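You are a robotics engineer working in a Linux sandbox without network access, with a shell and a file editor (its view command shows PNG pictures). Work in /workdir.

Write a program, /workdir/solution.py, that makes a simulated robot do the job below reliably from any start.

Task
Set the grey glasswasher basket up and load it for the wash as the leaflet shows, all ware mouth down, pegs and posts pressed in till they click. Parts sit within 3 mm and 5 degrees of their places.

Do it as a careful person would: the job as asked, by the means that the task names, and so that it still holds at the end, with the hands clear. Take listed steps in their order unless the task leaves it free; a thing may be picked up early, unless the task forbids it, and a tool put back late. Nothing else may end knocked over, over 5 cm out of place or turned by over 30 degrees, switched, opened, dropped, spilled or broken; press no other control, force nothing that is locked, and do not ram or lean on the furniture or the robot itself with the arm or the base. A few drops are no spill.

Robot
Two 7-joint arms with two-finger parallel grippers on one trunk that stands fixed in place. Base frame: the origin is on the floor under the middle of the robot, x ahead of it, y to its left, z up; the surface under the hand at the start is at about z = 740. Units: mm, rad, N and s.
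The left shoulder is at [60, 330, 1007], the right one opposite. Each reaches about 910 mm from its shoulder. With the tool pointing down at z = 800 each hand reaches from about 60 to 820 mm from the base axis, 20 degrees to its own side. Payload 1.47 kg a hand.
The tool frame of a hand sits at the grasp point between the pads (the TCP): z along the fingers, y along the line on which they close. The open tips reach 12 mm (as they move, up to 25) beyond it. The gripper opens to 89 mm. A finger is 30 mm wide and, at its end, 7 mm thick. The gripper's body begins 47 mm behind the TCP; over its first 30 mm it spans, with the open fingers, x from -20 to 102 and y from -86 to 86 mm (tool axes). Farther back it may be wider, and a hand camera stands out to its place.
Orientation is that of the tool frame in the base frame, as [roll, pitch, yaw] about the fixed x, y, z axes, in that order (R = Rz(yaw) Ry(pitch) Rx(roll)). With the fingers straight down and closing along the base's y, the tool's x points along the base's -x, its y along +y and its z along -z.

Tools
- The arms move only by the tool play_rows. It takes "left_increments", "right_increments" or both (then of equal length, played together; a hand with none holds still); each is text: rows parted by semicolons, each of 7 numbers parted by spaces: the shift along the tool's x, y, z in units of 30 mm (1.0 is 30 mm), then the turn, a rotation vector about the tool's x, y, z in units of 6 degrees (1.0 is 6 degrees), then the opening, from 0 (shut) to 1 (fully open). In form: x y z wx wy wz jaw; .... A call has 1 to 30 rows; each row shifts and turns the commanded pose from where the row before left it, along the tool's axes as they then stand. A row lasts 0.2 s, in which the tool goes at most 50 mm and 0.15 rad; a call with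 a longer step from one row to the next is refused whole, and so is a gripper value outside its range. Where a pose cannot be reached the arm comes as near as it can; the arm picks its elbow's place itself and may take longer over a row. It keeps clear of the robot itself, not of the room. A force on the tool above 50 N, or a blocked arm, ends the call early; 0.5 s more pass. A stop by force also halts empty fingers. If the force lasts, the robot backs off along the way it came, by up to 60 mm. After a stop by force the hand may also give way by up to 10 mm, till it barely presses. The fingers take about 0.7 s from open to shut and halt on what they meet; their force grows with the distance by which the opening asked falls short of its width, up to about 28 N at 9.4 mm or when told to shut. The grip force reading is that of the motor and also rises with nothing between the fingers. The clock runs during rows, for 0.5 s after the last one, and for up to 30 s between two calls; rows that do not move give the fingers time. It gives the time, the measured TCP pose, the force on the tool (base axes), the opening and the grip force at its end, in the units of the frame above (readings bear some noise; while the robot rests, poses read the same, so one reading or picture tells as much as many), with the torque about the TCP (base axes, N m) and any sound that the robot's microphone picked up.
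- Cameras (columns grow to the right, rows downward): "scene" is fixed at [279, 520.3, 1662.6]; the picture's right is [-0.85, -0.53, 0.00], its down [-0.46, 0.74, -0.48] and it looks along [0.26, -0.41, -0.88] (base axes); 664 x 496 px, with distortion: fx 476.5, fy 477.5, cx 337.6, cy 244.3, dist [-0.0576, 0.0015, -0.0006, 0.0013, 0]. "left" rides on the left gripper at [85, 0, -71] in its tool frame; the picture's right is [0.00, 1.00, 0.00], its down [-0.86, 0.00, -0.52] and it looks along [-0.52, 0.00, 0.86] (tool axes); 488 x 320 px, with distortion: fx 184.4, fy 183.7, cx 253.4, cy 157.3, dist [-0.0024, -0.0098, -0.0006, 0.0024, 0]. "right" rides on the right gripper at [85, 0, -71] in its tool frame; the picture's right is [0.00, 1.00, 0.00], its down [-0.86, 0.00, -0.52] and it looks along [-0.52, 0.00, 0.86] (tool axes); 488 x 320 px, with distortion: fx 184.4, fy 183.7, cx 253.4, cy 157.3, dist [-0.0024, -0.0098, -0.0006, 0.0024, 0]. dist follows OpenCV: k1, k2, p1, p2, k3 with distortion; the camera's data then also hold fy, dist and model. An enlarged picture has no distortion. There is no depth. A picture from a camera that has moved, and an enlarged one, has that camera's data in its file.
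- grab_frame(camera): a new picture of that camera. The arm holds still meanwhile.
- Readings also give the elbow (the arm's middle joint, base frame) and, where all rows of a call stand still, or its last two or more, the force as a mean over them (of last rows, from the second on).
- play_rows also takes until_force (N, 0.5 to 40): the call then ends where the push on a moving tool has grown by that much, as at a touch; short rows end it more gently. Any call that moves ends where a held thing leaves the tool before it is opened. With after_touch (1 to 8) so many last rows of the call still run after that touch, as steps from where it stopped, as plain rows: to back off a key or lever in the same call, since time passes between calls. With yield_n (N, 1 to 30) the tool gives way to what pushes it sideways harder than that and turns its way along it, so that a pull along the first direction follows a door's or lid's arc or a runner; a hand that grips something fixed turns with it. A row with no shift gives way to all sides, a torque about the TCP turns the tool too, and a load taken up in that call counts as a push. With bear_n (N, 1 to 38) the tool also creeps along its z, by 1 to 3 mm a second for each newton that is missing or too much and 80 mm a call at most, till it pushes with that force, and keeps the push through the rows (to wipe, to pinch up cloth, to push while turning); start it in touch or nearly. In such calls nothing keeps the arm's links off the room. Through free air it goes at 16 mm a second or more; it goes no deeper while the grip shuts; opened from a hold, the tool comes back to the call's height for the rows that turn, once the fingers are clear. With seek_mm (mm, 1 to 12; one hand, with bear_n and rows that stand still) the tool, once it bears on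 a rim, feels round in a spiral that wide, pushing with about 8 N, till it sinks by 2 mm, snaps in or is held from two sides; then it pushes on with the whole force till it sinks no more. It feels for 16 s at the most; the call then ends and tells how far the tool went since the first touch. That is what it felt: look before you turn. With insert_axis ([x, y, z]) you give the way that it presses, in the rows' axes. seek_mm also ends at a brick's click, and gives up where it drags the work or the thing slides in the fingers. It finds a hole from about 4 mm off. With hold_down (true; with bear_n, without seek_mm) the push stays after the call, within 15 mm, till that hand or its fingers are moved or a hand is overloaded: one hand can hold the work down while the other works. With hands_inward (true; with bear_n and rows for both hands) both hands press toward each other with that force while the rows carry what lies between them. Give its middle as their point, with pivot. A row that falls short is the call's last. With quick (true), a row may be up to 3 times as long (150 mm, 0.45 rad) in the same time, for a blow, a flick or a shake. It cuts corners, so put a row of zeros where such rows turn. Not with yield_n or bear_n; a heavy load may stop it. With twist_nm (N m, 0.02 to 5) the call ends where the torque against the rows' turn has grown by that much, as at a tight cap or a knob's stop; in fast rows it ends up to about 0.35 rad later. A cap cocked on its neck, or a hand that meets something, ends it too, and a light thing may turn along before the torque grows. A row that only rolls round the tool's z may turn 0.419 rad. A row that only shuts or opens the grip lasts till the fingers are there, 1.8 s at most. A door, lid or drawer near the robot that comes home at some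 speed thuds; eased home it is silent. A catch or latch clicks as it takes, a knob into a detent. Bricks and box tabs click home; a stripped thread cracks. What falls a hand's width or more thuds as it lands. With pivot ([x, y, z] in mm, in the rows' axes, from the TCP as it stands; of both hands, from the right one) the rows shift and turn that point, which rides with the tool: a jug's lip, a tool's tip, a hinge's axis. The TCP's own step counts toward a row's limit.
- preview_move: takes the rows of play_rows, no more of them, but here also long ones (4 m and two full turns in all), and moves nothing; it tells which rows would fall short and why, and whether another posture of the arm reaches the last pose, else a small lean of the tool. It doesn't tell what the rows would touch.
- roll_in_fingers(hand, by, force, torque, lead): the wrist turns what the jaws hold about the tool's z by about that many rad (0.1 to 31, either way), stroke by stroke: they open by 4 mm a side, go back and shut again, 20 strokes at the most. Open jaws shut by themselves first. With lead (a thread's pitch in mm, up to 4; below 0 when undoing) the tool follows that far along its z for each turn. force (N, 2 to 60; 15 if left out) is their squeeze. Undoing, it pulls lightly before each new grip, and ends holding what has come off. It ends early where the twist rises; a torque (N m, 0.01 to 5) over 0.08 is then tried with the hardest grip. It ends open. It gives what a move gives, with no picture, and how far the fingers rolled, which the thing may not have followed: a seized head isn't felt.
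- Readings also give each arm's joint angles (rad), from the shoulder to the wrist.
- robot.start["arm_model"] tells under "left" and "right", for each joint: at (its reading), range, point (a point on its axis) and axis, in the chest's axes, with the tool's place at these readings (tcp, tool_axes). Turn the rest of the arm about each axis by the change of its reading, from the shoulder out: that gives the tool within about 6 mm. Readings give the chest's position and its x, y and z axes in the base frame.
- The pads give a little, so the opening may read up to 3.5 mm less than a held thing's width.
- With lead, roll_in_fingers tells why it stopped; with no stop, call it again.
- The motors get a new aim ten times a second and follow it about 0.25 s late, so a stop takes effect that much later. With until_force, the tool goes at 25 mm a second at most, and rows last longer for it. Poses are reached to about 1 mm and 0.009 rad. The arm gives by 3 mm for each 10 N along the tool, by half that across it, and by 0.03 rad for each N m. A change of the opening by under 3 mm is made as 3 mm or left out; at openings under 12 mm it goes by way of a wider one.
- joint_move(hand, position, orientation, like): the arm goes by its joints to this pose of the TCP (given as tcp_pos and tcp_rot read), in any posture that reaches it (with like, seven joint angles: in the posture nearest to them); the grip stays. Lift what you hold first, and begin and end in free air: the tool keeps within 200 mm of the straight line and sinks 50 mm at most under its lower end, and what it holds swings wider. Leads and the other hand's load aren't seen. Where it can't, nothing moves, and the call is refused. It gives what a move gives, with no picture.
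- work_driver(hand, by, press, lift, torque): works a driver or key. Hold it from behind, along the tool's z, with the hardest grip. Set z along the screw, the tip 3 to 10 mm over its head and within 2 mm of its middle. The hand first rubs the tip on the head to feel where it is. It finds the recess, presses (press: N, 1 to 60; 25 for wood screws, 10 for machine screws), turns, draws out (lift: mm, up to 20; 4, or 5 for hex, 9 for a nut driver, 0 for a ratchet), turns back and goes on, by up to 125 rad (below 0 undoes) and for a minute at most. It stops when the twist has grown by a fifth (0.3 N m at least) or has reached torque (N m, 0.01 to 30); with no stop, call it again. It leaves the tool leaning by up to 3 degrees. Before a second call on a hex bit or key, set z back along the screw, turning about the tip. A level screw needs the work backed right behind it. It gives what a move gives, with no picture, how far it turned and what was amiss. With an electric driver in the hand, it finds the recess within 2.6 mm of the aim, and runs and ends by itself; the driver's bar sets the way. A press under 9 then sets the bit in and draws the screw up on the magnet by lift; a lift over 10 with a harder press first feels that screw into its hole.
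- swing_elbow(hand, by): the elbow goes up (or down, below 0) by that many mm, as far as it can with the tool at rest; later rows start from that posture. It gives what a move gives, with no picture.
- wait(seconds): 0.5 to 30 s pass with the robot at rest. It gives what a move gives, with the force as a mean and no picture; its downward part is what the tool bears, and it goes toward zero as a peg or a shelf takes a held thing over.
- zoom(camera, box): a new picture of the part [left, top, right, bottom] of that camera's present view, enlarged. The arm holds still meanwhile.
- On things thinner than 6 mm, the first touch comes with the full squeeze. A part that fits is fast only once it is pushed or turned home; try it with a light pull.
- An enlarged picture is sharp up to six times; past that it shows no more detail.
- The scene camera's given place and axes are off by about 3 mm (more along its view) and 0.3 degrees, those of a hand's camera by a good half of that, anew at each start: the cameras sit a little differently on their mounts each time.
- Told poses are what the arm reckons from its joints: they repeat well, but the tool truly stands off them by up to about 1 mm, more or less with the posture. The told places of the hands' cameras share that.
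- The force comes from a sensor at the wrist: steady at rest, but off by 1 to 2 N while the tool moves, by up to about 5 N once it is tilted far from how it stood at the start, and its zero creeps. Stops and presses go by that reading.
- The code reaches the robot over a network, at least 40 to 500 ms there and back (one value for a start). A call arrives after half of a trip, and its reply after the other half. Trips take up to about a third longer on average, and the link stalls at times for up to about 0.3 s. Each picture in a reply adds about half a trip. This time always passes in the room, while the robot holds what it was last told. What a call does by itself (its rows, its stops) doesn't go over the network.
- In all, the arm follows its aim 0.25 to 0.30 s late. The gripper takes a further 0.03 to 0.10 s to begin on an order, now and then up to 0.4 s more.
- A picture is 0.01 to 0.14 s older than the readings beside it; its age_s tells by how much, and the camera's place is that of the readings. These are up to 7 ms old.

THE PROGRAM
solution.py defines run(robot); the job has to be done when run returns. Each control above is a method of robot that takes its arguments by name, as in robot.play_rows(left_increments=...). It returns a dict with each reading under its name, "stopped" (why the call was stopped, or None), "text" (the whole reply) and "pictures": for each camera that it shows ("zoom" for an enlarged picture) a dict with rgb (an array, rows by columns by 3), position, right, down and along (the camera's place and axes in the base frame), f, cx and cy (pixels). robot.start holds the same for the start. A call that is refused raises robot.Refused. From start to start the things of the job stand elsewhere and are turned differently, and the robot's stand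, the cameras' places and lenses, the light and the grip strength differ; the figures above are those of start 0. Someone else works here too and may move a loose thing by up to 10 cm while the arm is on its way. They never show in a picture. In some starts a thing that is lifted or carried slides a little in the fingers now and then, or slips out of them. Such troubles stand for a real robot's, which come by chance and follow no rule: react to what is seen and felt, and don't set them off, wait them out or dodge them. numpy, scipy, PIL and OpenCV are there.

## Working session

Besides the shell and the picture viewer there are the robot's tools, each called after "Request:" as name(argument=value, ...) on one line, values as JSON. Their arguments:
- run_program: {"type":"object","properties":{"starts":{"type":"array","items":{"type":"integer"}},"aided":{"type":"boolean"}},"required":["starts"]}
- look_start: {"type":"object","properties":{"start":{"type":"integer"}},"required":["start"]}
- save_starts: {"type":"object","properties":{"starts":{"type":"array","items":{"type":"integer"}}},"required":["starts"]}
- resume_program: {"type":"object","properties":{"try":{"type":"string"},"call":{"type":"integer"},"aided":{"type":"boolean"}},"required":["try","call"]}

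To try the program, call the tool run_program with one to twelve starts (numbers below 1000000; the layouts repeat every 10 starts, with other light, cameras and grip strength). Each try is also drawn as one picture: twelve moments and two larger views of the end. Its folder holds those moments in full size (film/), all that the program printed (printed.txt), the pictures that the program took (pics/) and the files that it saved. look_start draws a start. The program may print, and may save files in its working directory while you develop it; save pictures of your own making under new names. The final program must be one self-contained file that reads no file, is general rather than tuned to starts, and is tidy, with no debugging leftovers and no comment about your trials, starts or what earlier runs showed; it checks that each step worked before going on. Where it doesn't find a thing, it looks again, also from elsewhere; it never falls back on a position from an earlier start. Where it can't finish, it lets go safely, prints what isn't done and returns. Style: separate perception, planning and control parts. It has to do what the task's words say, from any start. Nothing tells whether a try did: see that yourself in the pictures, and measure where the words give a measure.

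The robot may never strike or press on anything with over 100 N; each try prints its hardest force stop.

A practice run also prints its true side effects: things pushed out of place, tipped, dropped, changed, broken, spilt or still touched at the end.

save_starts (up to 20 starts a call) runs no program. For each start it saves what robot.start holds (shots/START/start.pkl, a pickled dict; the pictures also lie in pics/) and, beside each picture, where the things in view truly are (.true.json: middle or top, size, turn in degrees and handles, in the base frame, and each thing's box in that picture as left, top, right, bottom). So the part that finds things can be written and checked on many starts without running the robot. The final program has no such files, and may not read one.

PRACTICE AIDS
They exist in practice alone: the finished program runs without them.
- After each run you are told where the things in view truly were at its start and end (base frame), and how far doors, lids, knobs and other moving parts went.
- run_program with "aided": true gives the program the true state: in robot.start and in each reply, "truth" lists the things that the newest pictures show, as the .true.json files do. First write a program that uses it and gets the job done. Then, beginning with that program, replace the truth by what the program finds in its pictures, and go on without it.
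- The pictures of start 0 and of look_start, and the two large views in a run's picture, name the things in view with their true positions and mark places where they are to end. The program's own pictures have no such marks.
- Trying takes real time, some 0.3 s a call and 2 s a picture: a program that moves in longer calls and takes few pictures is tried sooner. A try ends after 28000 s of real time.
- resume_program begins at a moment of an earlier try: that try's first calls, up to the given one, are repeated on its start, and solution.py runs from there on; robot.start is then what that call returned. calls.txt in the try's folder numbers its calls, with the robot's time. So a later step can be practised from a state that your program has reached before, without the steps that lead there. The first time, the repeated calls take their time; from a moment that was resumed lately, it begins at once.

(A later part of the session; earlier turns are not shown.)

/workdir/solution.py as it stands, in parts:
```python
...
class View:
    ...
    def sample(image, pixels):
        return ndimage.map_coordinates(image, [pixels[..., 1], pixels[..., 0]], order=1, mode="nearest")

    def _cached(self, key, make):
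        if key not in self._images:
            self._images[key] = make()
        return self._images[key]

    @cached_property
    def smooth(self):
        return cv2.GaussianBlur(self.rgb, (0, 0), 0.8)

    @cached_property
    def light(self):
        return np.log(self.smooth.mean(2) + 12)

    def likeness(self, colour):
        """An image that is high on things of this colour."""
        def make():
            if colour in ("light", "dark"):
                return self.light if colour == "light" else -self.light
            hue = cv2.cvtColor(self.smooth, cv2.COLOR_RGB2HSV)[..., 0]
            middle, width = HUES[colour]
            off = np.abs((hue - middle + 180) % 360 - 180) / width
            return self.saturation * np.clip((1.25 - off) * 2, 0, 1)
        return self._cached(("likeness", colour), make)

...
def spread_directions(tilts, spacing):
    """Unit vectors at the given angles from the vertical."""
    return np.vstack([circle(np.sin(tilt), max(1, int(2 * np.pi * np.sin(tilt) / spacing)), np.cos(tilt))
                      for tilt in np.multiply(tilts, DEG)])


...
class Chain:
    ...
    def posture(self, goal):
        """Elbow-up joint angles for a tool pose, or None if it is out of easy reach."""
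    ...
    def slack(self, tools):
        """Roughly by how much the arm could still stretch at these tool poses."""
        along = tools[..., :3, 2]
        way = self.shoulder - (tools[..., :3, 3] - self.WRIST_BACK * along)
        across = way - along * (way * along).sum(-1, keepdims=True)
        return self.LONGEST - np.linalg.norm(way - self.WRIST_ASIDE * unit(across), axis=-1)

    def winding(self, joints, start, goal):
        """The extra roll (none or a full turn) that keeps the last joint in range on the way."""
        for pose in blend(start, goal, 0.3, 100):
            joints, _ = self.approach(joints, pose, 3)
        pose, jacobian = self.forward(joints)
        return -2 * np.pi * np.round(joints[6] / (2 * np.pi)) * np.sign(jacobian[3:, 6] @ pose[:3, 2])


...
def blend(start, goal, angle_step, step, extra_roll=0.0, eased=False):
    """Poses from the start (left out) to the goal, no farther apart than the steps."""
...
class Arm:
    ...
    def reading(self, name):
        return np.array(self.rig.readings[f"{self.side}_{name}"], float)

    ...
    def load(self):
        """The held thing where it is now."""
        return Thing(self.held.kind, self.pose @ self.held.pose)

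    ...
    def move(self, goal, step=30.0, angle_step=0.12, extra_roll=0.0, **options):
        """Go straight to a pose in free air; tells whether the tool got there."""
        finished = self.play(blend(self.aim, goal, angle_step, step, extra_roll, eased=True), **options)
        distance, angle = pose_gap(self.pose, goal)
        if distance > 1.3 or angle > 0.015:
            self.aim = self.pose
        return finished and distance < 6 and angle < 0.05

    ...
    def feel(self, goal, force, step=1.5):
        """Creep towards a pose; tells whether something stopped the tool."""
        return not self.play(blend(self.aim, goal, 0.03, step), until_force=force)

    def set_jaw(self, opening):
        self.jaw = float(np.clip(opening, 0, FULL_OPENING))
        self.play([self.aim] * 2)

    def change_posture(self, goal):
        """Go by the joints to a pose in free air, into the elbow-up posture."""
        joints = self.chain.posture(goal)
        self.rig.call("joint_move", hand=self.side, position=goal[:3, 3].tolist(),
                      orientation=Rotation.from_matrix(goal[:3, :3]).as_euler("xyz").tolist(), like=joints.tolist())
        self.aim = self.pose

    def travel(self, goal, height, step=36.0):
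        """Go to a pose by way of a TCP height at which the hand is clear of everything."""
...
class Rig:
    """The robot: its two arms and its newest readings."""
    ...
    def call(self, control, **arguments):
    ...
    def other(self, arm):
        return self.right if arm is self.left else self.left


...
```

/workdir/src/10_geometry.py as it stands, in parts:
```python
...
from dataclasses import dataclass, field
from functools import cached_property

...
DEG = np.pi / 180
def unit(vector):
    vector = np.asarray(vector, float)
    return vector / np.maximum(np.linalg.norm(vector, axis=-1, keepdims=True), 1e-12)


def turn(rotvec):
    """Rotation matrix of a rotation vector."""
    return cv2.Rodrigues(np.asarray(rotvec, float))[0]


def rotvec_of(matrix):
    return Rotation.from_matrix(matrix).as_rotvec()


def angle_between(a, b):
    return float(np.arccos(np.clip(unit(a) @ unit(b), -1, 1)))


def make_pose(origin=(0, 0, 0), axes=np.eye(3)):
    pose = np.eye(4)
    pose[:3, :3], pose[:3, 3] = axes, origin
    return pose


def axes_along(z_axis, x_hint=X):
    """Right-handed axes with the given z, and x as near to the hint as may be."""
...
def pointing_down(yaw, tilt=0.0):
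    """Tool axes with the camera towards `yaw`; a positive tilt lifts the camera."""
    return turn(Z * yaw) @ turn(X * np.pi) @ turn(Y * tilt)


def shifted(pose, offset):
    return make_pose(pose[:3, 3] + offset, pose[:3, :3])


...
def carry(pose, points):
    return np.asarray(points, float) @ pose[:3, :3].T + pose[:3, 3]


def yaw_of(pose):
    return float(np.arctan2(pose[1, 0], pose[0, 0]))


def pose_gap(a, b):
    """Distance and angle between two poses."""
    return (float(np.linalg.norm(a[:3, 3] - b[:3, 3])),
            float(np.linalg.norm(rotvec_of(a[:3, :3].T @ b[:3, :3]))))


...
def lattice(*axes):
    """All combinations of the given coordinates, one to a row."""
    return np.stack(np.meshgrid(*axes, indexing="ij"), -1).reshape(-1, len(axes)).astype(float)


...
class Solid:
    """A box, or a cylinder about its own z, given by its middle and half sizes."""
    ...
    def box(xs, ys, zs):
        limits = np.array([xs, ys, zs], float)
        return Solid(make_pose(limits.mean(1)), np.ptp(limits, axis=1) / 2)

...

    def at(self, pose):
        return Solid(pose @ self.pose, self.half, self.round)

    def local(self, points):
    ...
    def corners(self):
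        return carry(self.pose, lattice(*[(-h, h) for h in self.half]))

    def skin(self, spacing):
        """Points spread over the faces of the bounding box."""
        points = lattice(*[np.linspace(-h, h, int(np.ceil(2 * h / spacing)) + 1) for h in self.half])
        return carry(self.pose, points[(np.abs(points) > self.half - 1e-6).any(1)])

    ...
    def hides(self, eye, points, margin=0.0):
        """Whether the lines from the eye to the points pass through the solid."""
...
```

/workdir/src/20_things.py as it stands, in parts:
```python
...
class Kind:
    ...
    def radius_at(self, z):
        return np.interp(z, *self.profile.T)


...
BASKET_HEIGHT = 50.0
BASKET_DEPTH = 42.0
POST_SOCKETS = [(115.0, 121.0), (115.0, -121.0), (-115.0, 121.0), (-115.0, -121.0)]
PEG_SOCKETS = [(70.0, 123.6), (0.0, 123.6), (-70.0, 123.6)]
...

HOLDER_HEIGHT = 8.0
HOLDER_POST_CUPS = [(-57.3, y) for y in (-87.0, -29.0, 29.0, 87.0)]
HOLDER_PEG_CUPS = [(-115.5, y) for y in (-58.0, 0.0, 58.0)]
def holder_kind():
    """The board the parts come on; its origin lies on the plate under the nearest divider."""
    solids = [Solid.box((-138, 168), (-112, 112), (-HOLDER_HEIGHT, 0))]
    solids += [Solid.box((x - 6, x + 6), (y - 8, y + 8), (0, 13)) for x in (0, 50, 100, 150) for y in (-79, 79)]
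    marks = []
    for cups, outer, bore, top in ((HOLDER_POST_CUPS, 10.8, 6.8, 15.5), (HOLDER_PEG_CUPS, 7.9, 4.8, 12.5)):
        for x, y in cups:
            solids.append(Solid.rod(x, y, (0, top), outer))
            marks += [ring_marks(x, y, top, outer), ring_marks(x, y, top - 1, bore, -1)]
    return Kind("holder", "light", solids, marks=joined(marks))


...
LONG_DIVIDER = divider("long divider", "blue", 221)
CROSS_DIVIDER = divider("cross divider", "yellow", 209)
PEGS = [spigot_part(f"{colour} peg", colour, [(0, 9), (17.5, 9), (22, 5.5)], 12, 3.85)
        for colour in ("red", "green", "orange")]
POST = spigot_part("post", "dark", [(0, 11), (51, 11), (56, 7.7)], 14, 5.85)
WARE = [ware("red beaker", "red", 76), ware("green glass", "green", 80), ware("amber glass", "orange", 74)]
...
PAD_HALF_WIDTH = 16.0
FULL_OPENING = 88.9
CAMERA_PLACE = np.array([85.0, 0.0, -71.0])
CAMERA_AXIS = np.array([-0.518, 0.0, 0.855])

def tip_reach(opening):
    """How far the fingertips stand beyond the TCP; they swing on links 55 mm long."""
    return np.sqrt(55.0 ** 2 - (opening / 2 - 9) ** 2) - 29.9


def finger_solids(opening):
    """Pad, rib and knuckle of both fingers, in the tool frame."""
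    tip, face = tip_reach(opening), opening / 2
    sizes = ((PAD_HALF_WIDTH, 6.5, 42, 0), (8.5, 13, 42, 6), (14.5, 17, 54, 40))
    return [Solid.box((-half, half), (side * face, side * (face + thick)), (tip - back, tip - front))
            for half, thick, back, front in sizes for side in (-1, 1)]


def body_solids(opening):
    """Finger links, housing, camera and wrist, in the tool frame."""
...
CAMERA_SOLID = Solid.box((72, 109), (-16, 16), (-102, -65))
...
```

```bash
cd /workdir && cat > src/50_planning.py <<'E'
# =============================================================================
# Planning: the scene, grasps, views and routes
# =============================================================================

@dataclass(eq=False)
class Place:
    """Where the leaflet wants a thing."""
    name: str
    kind: Kind
    pose: np.ndarray        # in the basket's frame
    entry: float            # how far over its seat the thing is free of the basket
    thing: Thing = None     # what has been put there


def leaflet_places():
    """The places in the order of the leaflet's steps."""
    places = [Place(f"{name} long divider", LONG_DIVIDER, make_pose((x, 0, 4), turn(Z * np.pi / 2)), 42)
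              for name, x in (("far", 35), ("near", -35))]
    places += [Place(f"{name} cross divider", CROSS_DIVIDER, make_pose((0, y, 4)), 46)
               for name, y in (("left", 37), ("right", -37))]
    places += [Place(kind.name, kind, make_pose((x, y, 0)), 12) for kind, (x, y) in zip(PEGS, PEG_SOCKETS)]
    places += [Place(f"{name} {kind.name}", kind, make_pose((x, y, -BASKET_DEPTH)), 46)
               for kind, x in zip(WARE, (70, 0, -70)) for name, y in (("right", -74), ("middle", 0), ("left", 74))]
    places += [Place(f"{'far' if x > 0 else 'near'} {'left' if y > 0 else 'right'} post", POST, make_pose((x, y, 0)), 14)
               for x, y in POST_SOCKETS]
    return places


class Scene:
    """What is known of the table and the things on it."""

    def __init__(self):
        self.basket = None
        self.holder = None
        self.fixtures = []      # solids of the leaflet and other bystanders
        self.loose = []
        self.places = leaflet_places()

    @property
    def table(self):
        return self.basket.pose[2, 3] - BASKET_HEIGHT

    @property
    def placed(self):
        return [place.thing.at(self.basket.pose) for place in self.places if place.thing]

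    def seat(self, place):
        return self.basket.pose @ place.pose

    def span(self, xs, ys):
        """Ranges of x and y, given relative to the basket."""
        return np.add(xs, self.basket.pose[0, 3]), np.add(ys, self.basket.pose[1, 3])

    def solids(self, without=None):
        """Everything that a hand may run into, or that may hide something."""
        if self.basket is None:
            return []
        things = [self.basket] + [self.holder] * (self.holder is not None) + self.loose
        things += [place.thing.at(self.basket.pose) for place in self.places if place.thing and place is not without]
        top = Solid.box((0, 1500), (-1500, 1500), (self.table - 60, self.table - FLOOR_GIVE))
        return [top] + self.fixtures + [solid for thing in things if thing is not without for solid in thing.solids]


def cheapest(options, extra_cost):
    """The least total cost among (cost, option) pairs, and its option; extra costs are never negative."""
    best = (np.inf, None)
    for cost, option in sorted(options, key=lambda pair: pair[0]):
        if cost >= best[0]:
            break
        cost += extra_cost(option)
        if cost < best[0]:
            best = (cost, option)
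    return best


def shortfall(value, wanted, least):
    """No cost at the wanted value, a cost of one at the least that will do, and no way below it."""
    return np.inf if value < least else max(0.0, (wanted - value) / (wanted - least))


# --- Room for the hand -------------------------------------------------------

@lru_cache(maxsize=None)
def finger_points(opening):
    return np.vstack([solid.skin(4.5) for solid in finger_solids(opening)])


@lru_cache(maxsize=None)
def body_points(opening):
    return np.vstack([solid.skin(16) for solid in body_solids(opening) + [CAMERA_SOLID]])


def least_gap(points, solids, enough):
    """The least distance of the points from the solids, as far as it is less than enough."""
    middle = (points.min(0) + points.max(0)) / 2
    reach = np.linalg.norm(points - middle, axis=1).max()
    for solid in solids:
        if np.linalg.norm(solid.pose[:3, 3] - middle) - solid.extent < reach + enough:
            enough = min(enough, solid.distance(points).min())
    return enough


def room(tool, opening, solids, enough=20.0):
    """The gap that the hand leaves; its body counts as somewhat thicker than it is."""
    opening = round(opening)
    gap = least_gap(carry(tool, finger_points(opening)), solids, enough)
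    return gap if gap < 0 else least_gap(carry(tool, body_points(opening)), solids, gap + 5) - 5


def backed(tool, distance):
    return shifted(tool, -distance * tool[:3, 2])


def reach_cost(chain, tool):
    cost = 0.6 * shortfall(chain.slack(tool), 15, 0)
    joints = chain.posture(tool) if np.isfinite(cost) else None
    if joints is None:
        return np.inf
    return cost + 0.04 * joints[6] ** 2 + 0.05 * joints[4] ** 2 + max(0.0, 0.6 - joints[5])


def lean_cost(tool):
    """Prefers a hand that points down and closes level."""
    return 1.5 * np.arccos(np.clip(-tool[2, 2], -1, 1)) ** 2 + 6 * tool[2, 1] ** 2


# --- Grasps ------------------------------------------------------------------

@dataclass(eq=False)
class Grasp:
    tool: np.ndarray        # the tool's pose in the thing's frame
    width: float
    cost: float
    play: float = 12.0      # by how much the jaws open wider

    @property
    def opening(self):
        return min(self.width + self.play, FULL_OPENING)

    def spun(self, angle):
        return Grasp(make_pose(axes=turn(Z * angle)) @ self.tool, self.width, self.cost, self.play)


def top_grasps(kind):
    """Grasps from above, as fit for putting the thing in its place."""
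    if kind.profile is None:
        half = kind.solids[0].half[0]
        return [Grasp(make_pose((along, 0, -depth), turn(X * lean * DEG) @ pointing_down(0, pitch * DEG))
                      @ make_pose((0, 0, -tip_reach(3))), 3.0,
                      (along / 70) ** 2 + (pitch / 30) ** 2 + abs(lean) / 2 + (20 - depth) / 20, 16.0)
                for along in np.linspace(20 - half, half - 20, 7) for pitch in (0, -12, 12, -24, 24)
                for lean, depth in ((0, 20), (-3, 15), (3, 15), (-6, 12), (6, 12), (-10, 10), (10, 10))]
    grasps = []
    for cover, cost in {22: ((17, 0), (13, 0.4)), 56: ((28, 0), (20, 0.4))}.get(kind.height, ((24, 0), (17, 0.5))):
        width = 2 * kind.radius_at(kind.height - cover)
        for pitch in np.array([0, -12, 12, -24, 24, -36, 36]) * DEG:
            tool = make_pose(Z * (kind.height - cover), pointing_down(0, pitch))
            tool = tool @ make_pose((-8 * np.sin(pitch), 0, -tip_reach(width)))
            grasps += [Grasp(tool, width, cost + 2 * pitch ** 2 + extra, play) for play, extra in ((12, 0), (7, 0.5))]
    return grasps


def side_grasps(kind):
    """Grasps across a round thing that lies on its side, near its foot where that may be."""
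    grasps = []
    for pitch, sense in itertools.product(np.arange(-60, 61, 15) * DEG, (1, -1)):
        axes = np.column_stack([sense * Z, sense * Y, -X]) @ turn(Y * pitch)
        for on_stem in ([False, True] if kind.stem and abs(pitch) < 20 * DEG else [False]):
            width = 2 * (kind.stem[1] if on_stem else kind.radius)
            pad = lattice(np.linspace(-14.5, 14.5, 30), [0], tip_reach(width) - np.arange(37)) @ axes.T
            for depth in {3.5, kind.radius * 0.55, min(kind.radius - 3, 14)}:
                offset = -depth - pad[:, 0].min()
                touching = pad[np.abs(pad[:, 0] + offset) < 0.8, 2]
                foot = -kind.stem[0] + 1.5 if on_stem else 0
                if on_stem:
                    shifts = [-3.5 - pad[np.abs(pad[:, 0] + offset) < kind.radius, 2].max()]
                else:
                    shifts = np.r_[7, np.arange(14, kind.height + 15, 8)] - touching.max()
                for shift in shifts:
                    ends = np.clip([touching.min() + shift, touching.max() + shift], foot, kind.height - 4)
                    cost = 0.8 * shortfall(np.ptp(ends), min(kind.height / 3, 16), 5.5) + max(0, 6 - depth) / 5
                    cost += (0.02 * max(0, abs(ends.mean() - 0.4 * kind.height) - 12)) ** 2 + 0.15 * (sense < 0)
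                    if np.isfinite(cost):
                        grasps += [Grasp(make_pose((offset, 0, shift), axes), width, cost + extra, play)
                                   for play, extra in ((13, 0), (6, 0.5))]
    return grasps


def end_grasps(kind):
    """Grasps of a peg or post by its two ends, which leave the hand free to lean."""
    if not kind.stem:
        return []
    width = kind.height + kind.stem[0]
    return [Grasp(make_pose(Z * (kind.height - width / 2), np.column_stack([-sense * Y, sense * Z, -X]))
                  @ make_pose((aside, 0, 4.5 - tip_reach(width))), width, 0.8 + extra, play)
            for aside in (0, -10, 10) for sense in (1, -1) for play, extra in ((12, 0), (6, 0.5))]


def spins(kind, step=15):
    """The turns about its own z that leave a thing looking the same."""
    return np.arange(0, 360, 180 if kind.profile is None else step) * DEG


def grasp_cost(chain, tool, grasp, solids, way_in):
    """What it costs to bring the open hand in along the given way, and to close it."""
    gap = least_gap(carry(tool, finger_points(round(grasp.opening))), solids, 4)
    for pose, opening in [(tool, grasp.width)] + [(shifted(tool, share * way_in), grasp.opening)
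                                                  for share in (0, 0.2, 0.5, 1)]:
        if gap < 0.8:
            return np.inf
        gap = room(pose, opening, solids, gap)
    if gap < 0.8 or chain.slack(shifted(tool, way_in)) < -8:
        return np.inf
    return 1.5 * shortfall(gap, 4, 0.8) + reach_cost(chain, tool)


def plan_place(chain, scene, place, grasp):
    """The cost and the tool pose for seating a thing that is held so."""
    seat, solids = scene.seat(place), scene.solids(place)
    tools = [seat @ grasp.spun(spin).tool for spin in spins(place.kind)]
    options = [(0.6 * shortfall(chain.slack(tool), 15, 0) + 0.1 * (1 - tool[0, 0]), tool) for tool in tools]
    return cheapest([(cost, tool) for cost, tool in options if tool[2, 2] < -0.6],
                    lambda tool: grasp_cost(chain, tool, grasp, solids, Z * (place.entry + 10)))


def placing_grasps(chain, scene, place):
    """The grasps from above with which this arm can seat the thing, with that cost added."""
    grasps = []
    for grasp in sorted(top_grasps(place.kind), key=lambda grasp: grasp.cost):
        if place.kind.profile is not None and grasps and grasp.cost > min(other.cost for other in grasps) + 0.9:
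            break
        grasp.cost += plan_place(chain, scene, place, grasp)[0]
        if np.isfinite(grasp.cost):
            grasps.append(grasp)
    return grasps


def takeovers(held, grasps, kind):
    """The (cost, grasp) pairs with which the other hand finds room beside the hand that holds a thing."""
    giver = [solid.at(held.tool) for opening in (held.width, held.opening) for solid in finger_solids(opening)]
    giver += [solid.at(held.tool) for solid in body_solids(held.opening) + [CAMERA_SOLID]]
    pairs = []
    for grasp in grasps:
        for spun in (grasp.spun(spin) for spin in spins(kind, 30) + yaw_of(held.tool @ make_pose(axes=turn(Z * np.pi / 2)))):
            gap = least_gap(carry(spun.tool, finger_points(round(spun.width))), giver, 4)
            if gap > 1:
                apart = least_gap(carry(spun.tool, body_points(round(spun.opening))), giver, 30)
                pairs.append((spun.cost + shortfall(gap, 4, 1) + shortfall(apart, 30, 12), spun))
    return [(cost, grasp) for cost, grasp in pairs if np.isfinite(cost)]


HANDOVER_COST = 1.5
DETOUR_COST = 5.0


def plan_pick(chain, other_chain, scene, thing, place):
    """The cost and the grasp for picking a thing up on its way to its place.

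    A thing that stands is taken from above and goes straight there. One that
    lies is taken across and handed over. Where that can't be done, it is taken
    in any way, to be laid down at a better spot.
    """
    kind, solids = thing.kind, scene.solids(thing)
    direct = placing_grasps(chain, scene, place) if thing.axis[2] > 0.7 else []
    indirect = side_grasps(kind) + end_grasps(kind) if kind.profile is not None else []
    onward = placing_grasps(other_chain, scene, place) if indirect else []
    options = []
    for grasp in direct + indirect:
        for spun in (grasp.spun(spin) for spin in spins(kind, 10)):
            tool = thing.pose @ spun.tool
            if tool[2, 2] < -0.45 and chain.slack(tool) > 0:
                cost = spun.cost + lean_cost(tool) + 0.1 * (1 - tool[0, 0]) + HANDOVER_COST * (grasp not in direct)
                options.append((cost, (spun, grasp)))
    known = {}

    def extra_cost(option):
        spun, grasp = option
        tool = thing.pose @ spun.tool
        cost = grasp_cost(chain, tool, spun, solids, -APPROACH * tool[:3, 2])
        if np.isfinite(cost) and grasp not in direct:
            if grasp not in known:
                known[grasp] = min([cost for cost, _ in takeovers(grasp, onward, kind)] + [DETOUR_COST])
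            cost += known[grasp]
        return cost

    cost, option = cheapest(options, extra_cost)
    return cost, option and option[0]


def plan_handover(giver, taker, scene, place, held):
    """The thing's pose for passing it between the hands, and the taker's grasp; None if there is no way."""
    pairs = sorted(takeovers(held, placing_grasps(taker, scene, place), place.kind), key=lambda pair: pair[0])[:24]
    solids = scene.solids()
    towards = np.sign(taker.shoulder[1])
    options = []
    for x, y, height in lattice((440, 520), (-120, 0, 120), (150, 210)):
        for lean, heading in lattice((30, 50, 70), (60, 90, 120, 150)) * DEG:
            axis = turn(Z * towards * heading) @ turn(Y * lean) @ Z
            level = make_pose((x, y, scene.table + height), axes_along(axis, Z))
            for spin in spins(place.kind, 30) - np.arctan2(*-held.tool[1::-1, 2]):
                pose = level @ make_pose(axes=turn(Z * spin))
                if (pose @ held.tool)[2, 2] < -0.3:
                    cost = height / 300 + abs(y + towards * 120) / 400 + abs(heading - 100 * DEG) / 3
                    cost += 0.3 * (lean_cost(pose @ held.tool) + 1.5 * lean ** 2)
                    options += [(cost + more, (pose, grasp)) for more, grasp in pairs]
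    known = {}

    def hand_cost(chain, tool, opening):
        cost = shortfall(room(tool, opening, solids, 40), 40, 20)
        return cost + reach_cost(chain, tool) if np.isfinite(cost) else cost

    def extra_cost(option):
        pose, grasp = option
        if id(pose) not in known:
            known[id(pose)] = hand_cost(giver, pose @ held.tool, held.opening)
        return known[id(pose)] + (hand_cost(taker, pose @ grasp.tool, grasp.opening)
                                  if np.isfinite(known[id(pose)]) else 0)

    return cheapest(options, extra_cost)[1]


def plan_lay_down(chain, scene, load, held):
    """The tool pose for laying a thing down, as it is held, on a free spot within easy reach."""
    spots = lattice(np.arange(-170, -139, 30), np.arange(-90, 91, 45), [-BASKET_HEIGHT])
    spots = list(carry(scene.basket.pose, spots))
    if scene.holder:
        spots += list(carry(scene.holder.pose, lattice(np.arange(25, 126, 25), (-25, 0, 25), [0])))
    solids = scene.solids()
    flat = abs(load.axis[2]) < 0.7
    level = unit(load.axis * (1, 1, 0)) if flat else Z * np.sign(load.axis[2])
    axes = turn(unit(np.cross(load.axis, level)) * angle_between(load.axis, level)) @ load.pose[:3, :3]
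    surface = np.vstack([solid.skin(6) for solid in load.kind.solids])
    options = []
    for spot, yaw in itertools.product(spots, np.arange(0, 360, 30) * DEG):
        pose = make_pose(spot, turn(Z * yaw) @ axes)
        points = carry(pose, surface)
        pose = shifted(pose, spot - (*points[:, :2].mean(0), points[:, 2].min()))
        cost = shortfall(least_gap(carry(pose, surface), [solid for solid in solids if solid.top > spot[2] + 3], 30), 30, 8)
        options.append((cost + (spot[2] < scene.table + 2) + 0.2 * abs(pose[1, 2]), pose @ held.tool))
    return cheapest(options, lambda tool: grasp_cost(chain, shifted(tool, 1.5 * Z), held, solids, 60 * Z))[1]


# --- Views and routes --------------------------------------------------------

SIGHT_LINE = unit([-0.42, 0, 0.9])     # in the tool frame, from the camera out over the fingertips


def plan_view(chain, tool, opening, solids, points, distance, direction_cost, screens=()):
    """A tool pose from which its camera sees the points, given the cost of each line of sight."""
    target = points.mean(0)
    sight_axes = axes_along(SIGHT_LINE)
    options = []
    for direction in -spread_directions(range(0, 76, 15), 20 * DEG):
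        seen = np.ones(len(points), bool)
        for solid in screens:
            seen &= ~solid.hides(target - distance * direction, points)
        cost = direction_cost(direction) + 3 * (1 - seen.mean())
        for yaw, farther in itertools.product(np.arange(0, 360, 30) * DEG, (1, 1.25)):
            axes = axes_along(direction, turn(Z * yaw) @ X) @ sight_axes.T
            pose = make_pose(target - farther * distance * direction - axes @ CAMERA_PLACE, axes)
            if chain.slack(pose) > 0 and pose[2, 2] < -0.1:
                turning = np.linalg.norm(rotvec_of(tool[:3, :3].T @ axes))
                options.append((cost + 0.1 * lean_cost(pose) + 0.1 * turning + 2 * (farther - 1), pose))

    def extra_cost(pose):
        cost = shortfall(room(pose, opening, solids, 45), 45, 25)
        return cost + reach_cost(chain, pose) if np.isfinite(cost) else cost

    return cheapest(options, extra_cost)[1]


def within_reach(chain, tool):
    """The pose, drawn towards the shoulder if the arm would fall short of it."""
    inward = unit((chain.shoulder - tool[:3, 3]) * (1, 1, 0))
    return shifted(tool, inward * 1.1 * max(0.0, -4 - chain.slack(tool)))


def plan_route(chain, joints, start, goal, opening, held, solids, safe_height):
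    """Tool poses, one to a row, that lead clear of everything to the goal."""
    cargo = np.vstack([solid.skin(8) for solid in held.solids]) if held else finger_points(round(opening))
    extent = np.vstack([cargo, body_points(round(opening))])

    def gap(tool):
        return least_gap(carry(tool, cargo), solids, room(tool, opening, solids, 15))

    def lifted(tool, height):
        return shifted(tool, Z * max(0.0, height - carry(tool, extent)[:, 2].min()))

    wanted = min(gap(start), gap(goal)) - 2
    extra_roll = chain.winding(joints, start, goal)
    distance, angle = pose_gap(start, goal)
    heights = [-np.inf] * (distance + 60 * (angle + abs(extra_roll)) < 130) + [safe_height + 35 * k for k in range(5)]
    best = (-np.inf, None)
    for height in heights:
        up, over = lifted(start, height), lifted(goal, height)
        legs = [blend(start, up, 0.14, 30, eased=True), blend(up, over, 0.14, 38, extra_roll, eased=True),
                blend(over, goal, 0.14, 30, eased=True)]
        legs[1] = [lifted(pose, height) for pose in legs[1]]
        poses = [pose for leg, needed in zip(legs, (up[2, 3] > start[2, 3], True, over[2, 3] > goal[2, 3]))
                 if needed for pose in leg]
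        poses = [within_reach(chain, pose) for pose in poses[:-1]] + [goal]
        least = min(gap(pose) for pose in poses)
        if least > best[0]:
            best = (least, poses)
        if least >= wanted:
            break
    return best[1]


E
python - <<'E'
s=open('/workdir/src/10_geometry.py').read()
s=s.replace("from functools import cached_property","from functools import cached_property, lru_cache")
s=s.replace('''    def at(self, pose):
        return Solid(pose @ self.pose, self.half, self.round)
''','''    @cached_property
    def extent(self):
        return float(np.linalg.norm(self.half))

    @property
    def top(self):
        return self.corners()[:, 2].max()

    def at(self, pose):
        return Solid(pose @ self.pose, self.half, self.round)
''')
open('/workdir/src/10_geometry.py','w').write(s)
s=open('/workdir/src/20_things.py').read()
s=s.replace('''HOLDER_HEIGHT = 8.0
''','''FLOOR_GIVE = 1.5        # fingertips may come this much nearer to a floor than to anything else
HOLDER_HEIGHT = 8.0
''').replace("(-HOLDER_HEIGHT, 0))]","(-HOLDER_HEIGHT, -FLOOR_GIVE))]")
s=s.replace("FULL_OPENING = 88.9\n","FULL_OPENING = 88.9\nAPPROACH = 55.0\n")
open('/workdir/src/20_things.py','w').write(s)
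E
cat > dev/e6.py <<'E'
def run(robot):
    rig=Rig(robot)
    for arm,s in ((rig.right,-1),(rig.left,1)):
        arm.change_posture(make_pose((520,s*470,980),pointing_down(0)))
        print(arm.reading('joint angles'))
    arm=rig.right
    for w in (0,22,88.9):
        arm.set_jaw(w)
        arm.travel(make_pose((420,-20,790),pointing_down(0)),900)
        print(w,arm.opening,arm.reading('force'),arm.reading('joint angles'))
        print(arm.feel(make_pose((420,-20,735),pointing_down(0)),3), rig.last_reply['text'])
        rig.call('wait',seconds=0.6); print(arm.pose[:3,3],arm.reading('force'))
        a=arm.aim
        arm.play([shifted(a,-Z*0.5*k) for k in range(1,5)]);print(arm.pose[:3,3],arm.reading('force'))
        arm.play([shifted(a,-Z*0.5*k) for k in range(5,9)]);print(arm.pose[:3,3],arm.reading('force'))
        arm.move(make_pose((420,-20,790),pointing_down(0)))
    r=rig.call('swing_elbow',hand='right',by=200); print(r['text'])
    r=rig.call('swing_elbow',hand='right',by=-60); print(r['text'])
    r=rig.call('swing_elbow',hand='right',by=200); print(r['text'])
E
cat src/*.py dev/e6.py > solution.py
```

```text
(no output)
```

Request:
run_program(starts=[7])

```text
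start 7: the program ran to its end; ended at 62 s after 27 calls; force stops 0; side effects: none; picture: runs/010_start7/film.png
truly, at the start (base frame, mm): 
truly, at the end (base frame, mm): 
0, 0.0, 1.0]]
stopped in row 27 (right hand): the force on the tool changed by as much as was asked; the commanded pose now lies on the row's line, as far along as the tool got
[419.8 -19.8 752.8] [0.2 0.1 0.8]
[419.9 -19.6 752.7] [-1.5 -1.2  5.4]
[419.9 -19.4 752.6] [-2.9 -2.   9.6]
time: 58.1
left_tcp_pos: [520.0, 470.4, 980.0]
left_tcp_rot: [3.142, -0.004, -0.002]
left_force: [0.1, 0.1, 0.0]
left_torque: [-0.02, 0.03, 0.0]
left_gripper_width: 89.0
left_gripper_force: 0.0
left_joint angles: [-0.038, 0.028, -0.26, 1.972, 0.009, 1.14, -0.305]
left_elbow: [118.1, 346.0, 1298.1]
right_tcp_pos: [419.9, -20.0, 789.8]
right_tcp_rot: [3.141, 0.0, 0.0]
right_force: [-0.2, 0.2, 0.2]
right_torque: [-0.03, -0.04, 0.01]
right_gripper_width: 89.0
right_gripper_force: 0.2
right_joint angles: [0.4, 0.318, 0.311, 2.22, -0.164, 0.623, 0.829]
right_elbow: [182.0, -260.9, 1270.0]
right hand out of reach, approached as far as the arm can: row 1
chest position: [0.1, -0.0, 1007.1]
chest axes: [[1.0, 0.0, 0.0], [0.0, 1.0, 0.0], [0.0, 0.0, 1.0]]
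time: 60.0
left_tcp_pos: [520.0, 470.3, 980.0]
left_tcp_rot: [3.142, -0.004, -0.002]
left_force: [0.3, 0.1, -0.2]
left_torque: [-0.01, 0.06, -0.01]
left_gripper_width: 89.0
left_gripper_force: 0.1
left_joint angles: [-0.038, 0.028, -0.26, 1.972, 0.009, 1.14, -0.305]
left_elbow: [118.1, 346.0, 1298.1]
right_tcp_pos: [420.4, -19.6, 790.4]
right_tcp_rot: [3.141, -0.002, 0.0]
right_force: [-0.3, 0.2, -0.1]
right_torque: [-0.03, -0.04, -0.03]
right_gripper_width: 89.0
right_gripper_force: 0.0
right_joint angles: [-0.412, 0.735, 1.189, 2.154, -0.913, 0.904, 1.335]
right_elbow: [273.0, -369.9, 1211.0]
chest position: [0.1, -0.0, 1007.1]
chest axes: [[1.0, 0.0, 0.0], [0.0, 1.0, 0.0], [0.0, 0.0, 1.0]]
time: 61.6
left_tcp_pos: [520.0, 470.4, 980.0]
left_tcp_rot: [3.142, -0.004, -0.002]
left_force: [0.4, 0.6, -0.1]
left_torque: [-0.09, 0.08, 0.0]
left_gripper_width: 89.0
left_gripper_force: 0.0
left_joint angles: [-0.038, 0.028, -0.26, 1.972, 0.009, 1.14, -0.305]
left_elbow: [118.1, 346.0, 1298.1]
right_tcp_pos: [419.8, -20.6, 790.0]
right_tcp_rot: [3.141, 0.0, 0.0]
right_force: [-0.4, 0.1, 0.9]
right_torque: [-0.01, -0.05, 0.01]
right_gripper_width: 89.0
right_gripper_force: 0.1
right_joint angles: [0.161, 0.354, 0.55, 2.213, -0.305, 0.644, 0.929]
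right_elbow: [197.1, -280.0, 1266.0]
right hand out of reach, approached as far as the arm can: row 1
chest position: [0.0, -0.0, 1007.1]
chest axes: [[1.0, 0.0, 0.0], [0.0, 1.0, 0.0], [0.0, 0.0, 1.0]]
```

```bash
cd /workdir && grep -v "^left_\|^chest\|torque\|elbow\|gripper" runs/010_start7/printed.txt | head -50
```

```text
[-0.115  0.03  -0.183  1.97   0.009  1.143 -0.3  ]
[-0.04   0.03  -0.26   1.972  0.01   1.14  -0.304]
0 0.0 [-0.6 -0.4  0.4] [ 0.389  0.319  0.319  2.22  -0.169  0.623  0.831]
True time: 19.1
right_tcp_pos: [420.4, -20.7, 764.7]
right_tcp_rot: [3.141, 0.0, 0.0]
right_force: [0.1, 0.0, 0.7]
right_joint angles: [0.405, 0.38, 0.297, 2.224, -0.206, 0.564, 0.857]
right joints allow a turn about the tool's z of: [3.142, -4.538]
stopped in row 19 (right hand): the force on the tool changed by as much as was asked; the commanded pose now lies on the row's line, as far along as the tool got
[420.3 -20.7 764.7] [0.  0.1 0.4]
[420.4 -20.6 764.6] [-1.6 -1.3  5. ]
[420.4 -20.6 764.6] [-3.3 -3.   9.5]
22 22.1 [-0.4  0.3  0.5] [ 0.394  0.321  0.316  2.218 -0.169  0.625  0.833]
True time: 34.0
right_tcp_pos: [420.1, -20.3, 765.6]
right_tcp_rot: [3.141, 0.0, 0.0]
right_force: [0.0, 0.4, 0.4]
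right_joint angles: [0.408, 0.377, 0.295, 2.222, -0.202, 0.565, 0.855]
right joints allow a turn about the tool's z of: [3.142, -4.538]
stopped in row 18 (right hand): the force on the tool changed by as much as was asked; the commanded pose now lies on the row's line, as far along as the tool got
[420.  -20.3 765.6] [-0.4  0.5  0.3]
[420.1 -20.2 765.6] [-1.8 -1.   5.2]
[420.1 -20.  765.6] [-3.2 -2.3  9.6]
88.9 89.0 [0.1 0.3 0.2] [ 0.396  0.318  0.316  2.22  -0.166  0.625  0.831]
True time: 50.7
right_tcp_pos: [419.9, -19.8, 752.8]
right_tcp_rot: [-3.141, 0.0, 0.0]
right_force: [0.1, 0.2, 0.9]
right_joint angles: [0.422, 0.41, 0.279, 2.222, -0.218, 0.534, 0.867]
right joints allow a turn about the tool's z of: [3.142, -4.538]
stopped in row 27 (right hand): the force on the tool changed by as much as was asked; the commanded pose now lies on the row's line, as far along as the tool got
[419.8 -19.8 752.8] [0.2 0.1 0.8]
[419.9 -19.6 752.7] [-1.5 -1.2  5.4]
[419.9 -19.4 752.6] [-2.9 -2.   9.6]
time: 58.1
right_tcp_pos: [419.9, -20.0, 789.8]
right_tcp_rot: [3.141, 0.0, 0.0]
right_force: [-0.2, 0.2, 0.2]
right_joint angles: [0.4, 0.318, 0.311, 2.22, -0.164, 0.623, 0.829]
right hand out of reach, approached as far as the arm can: row 1
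time: 60.0
right_tcp_pos: [420.4, -19.6, 790.4]
right_tcp_rot: [3.141, -0.002, 0.0]
right_force: [-0.3, 0.2, -0.1]
right_joint angles: [-0.412, 0.735, 1.189, 2.154, -0.913, 0.904, 1.335]
time: 61.6
right_tcp_pos: [419.8, -20.6, 790.0]
right_tcp_rot: [3.141, 0.0, 0.0]
right_force: [-0.4, 0.1, 0.9]
```

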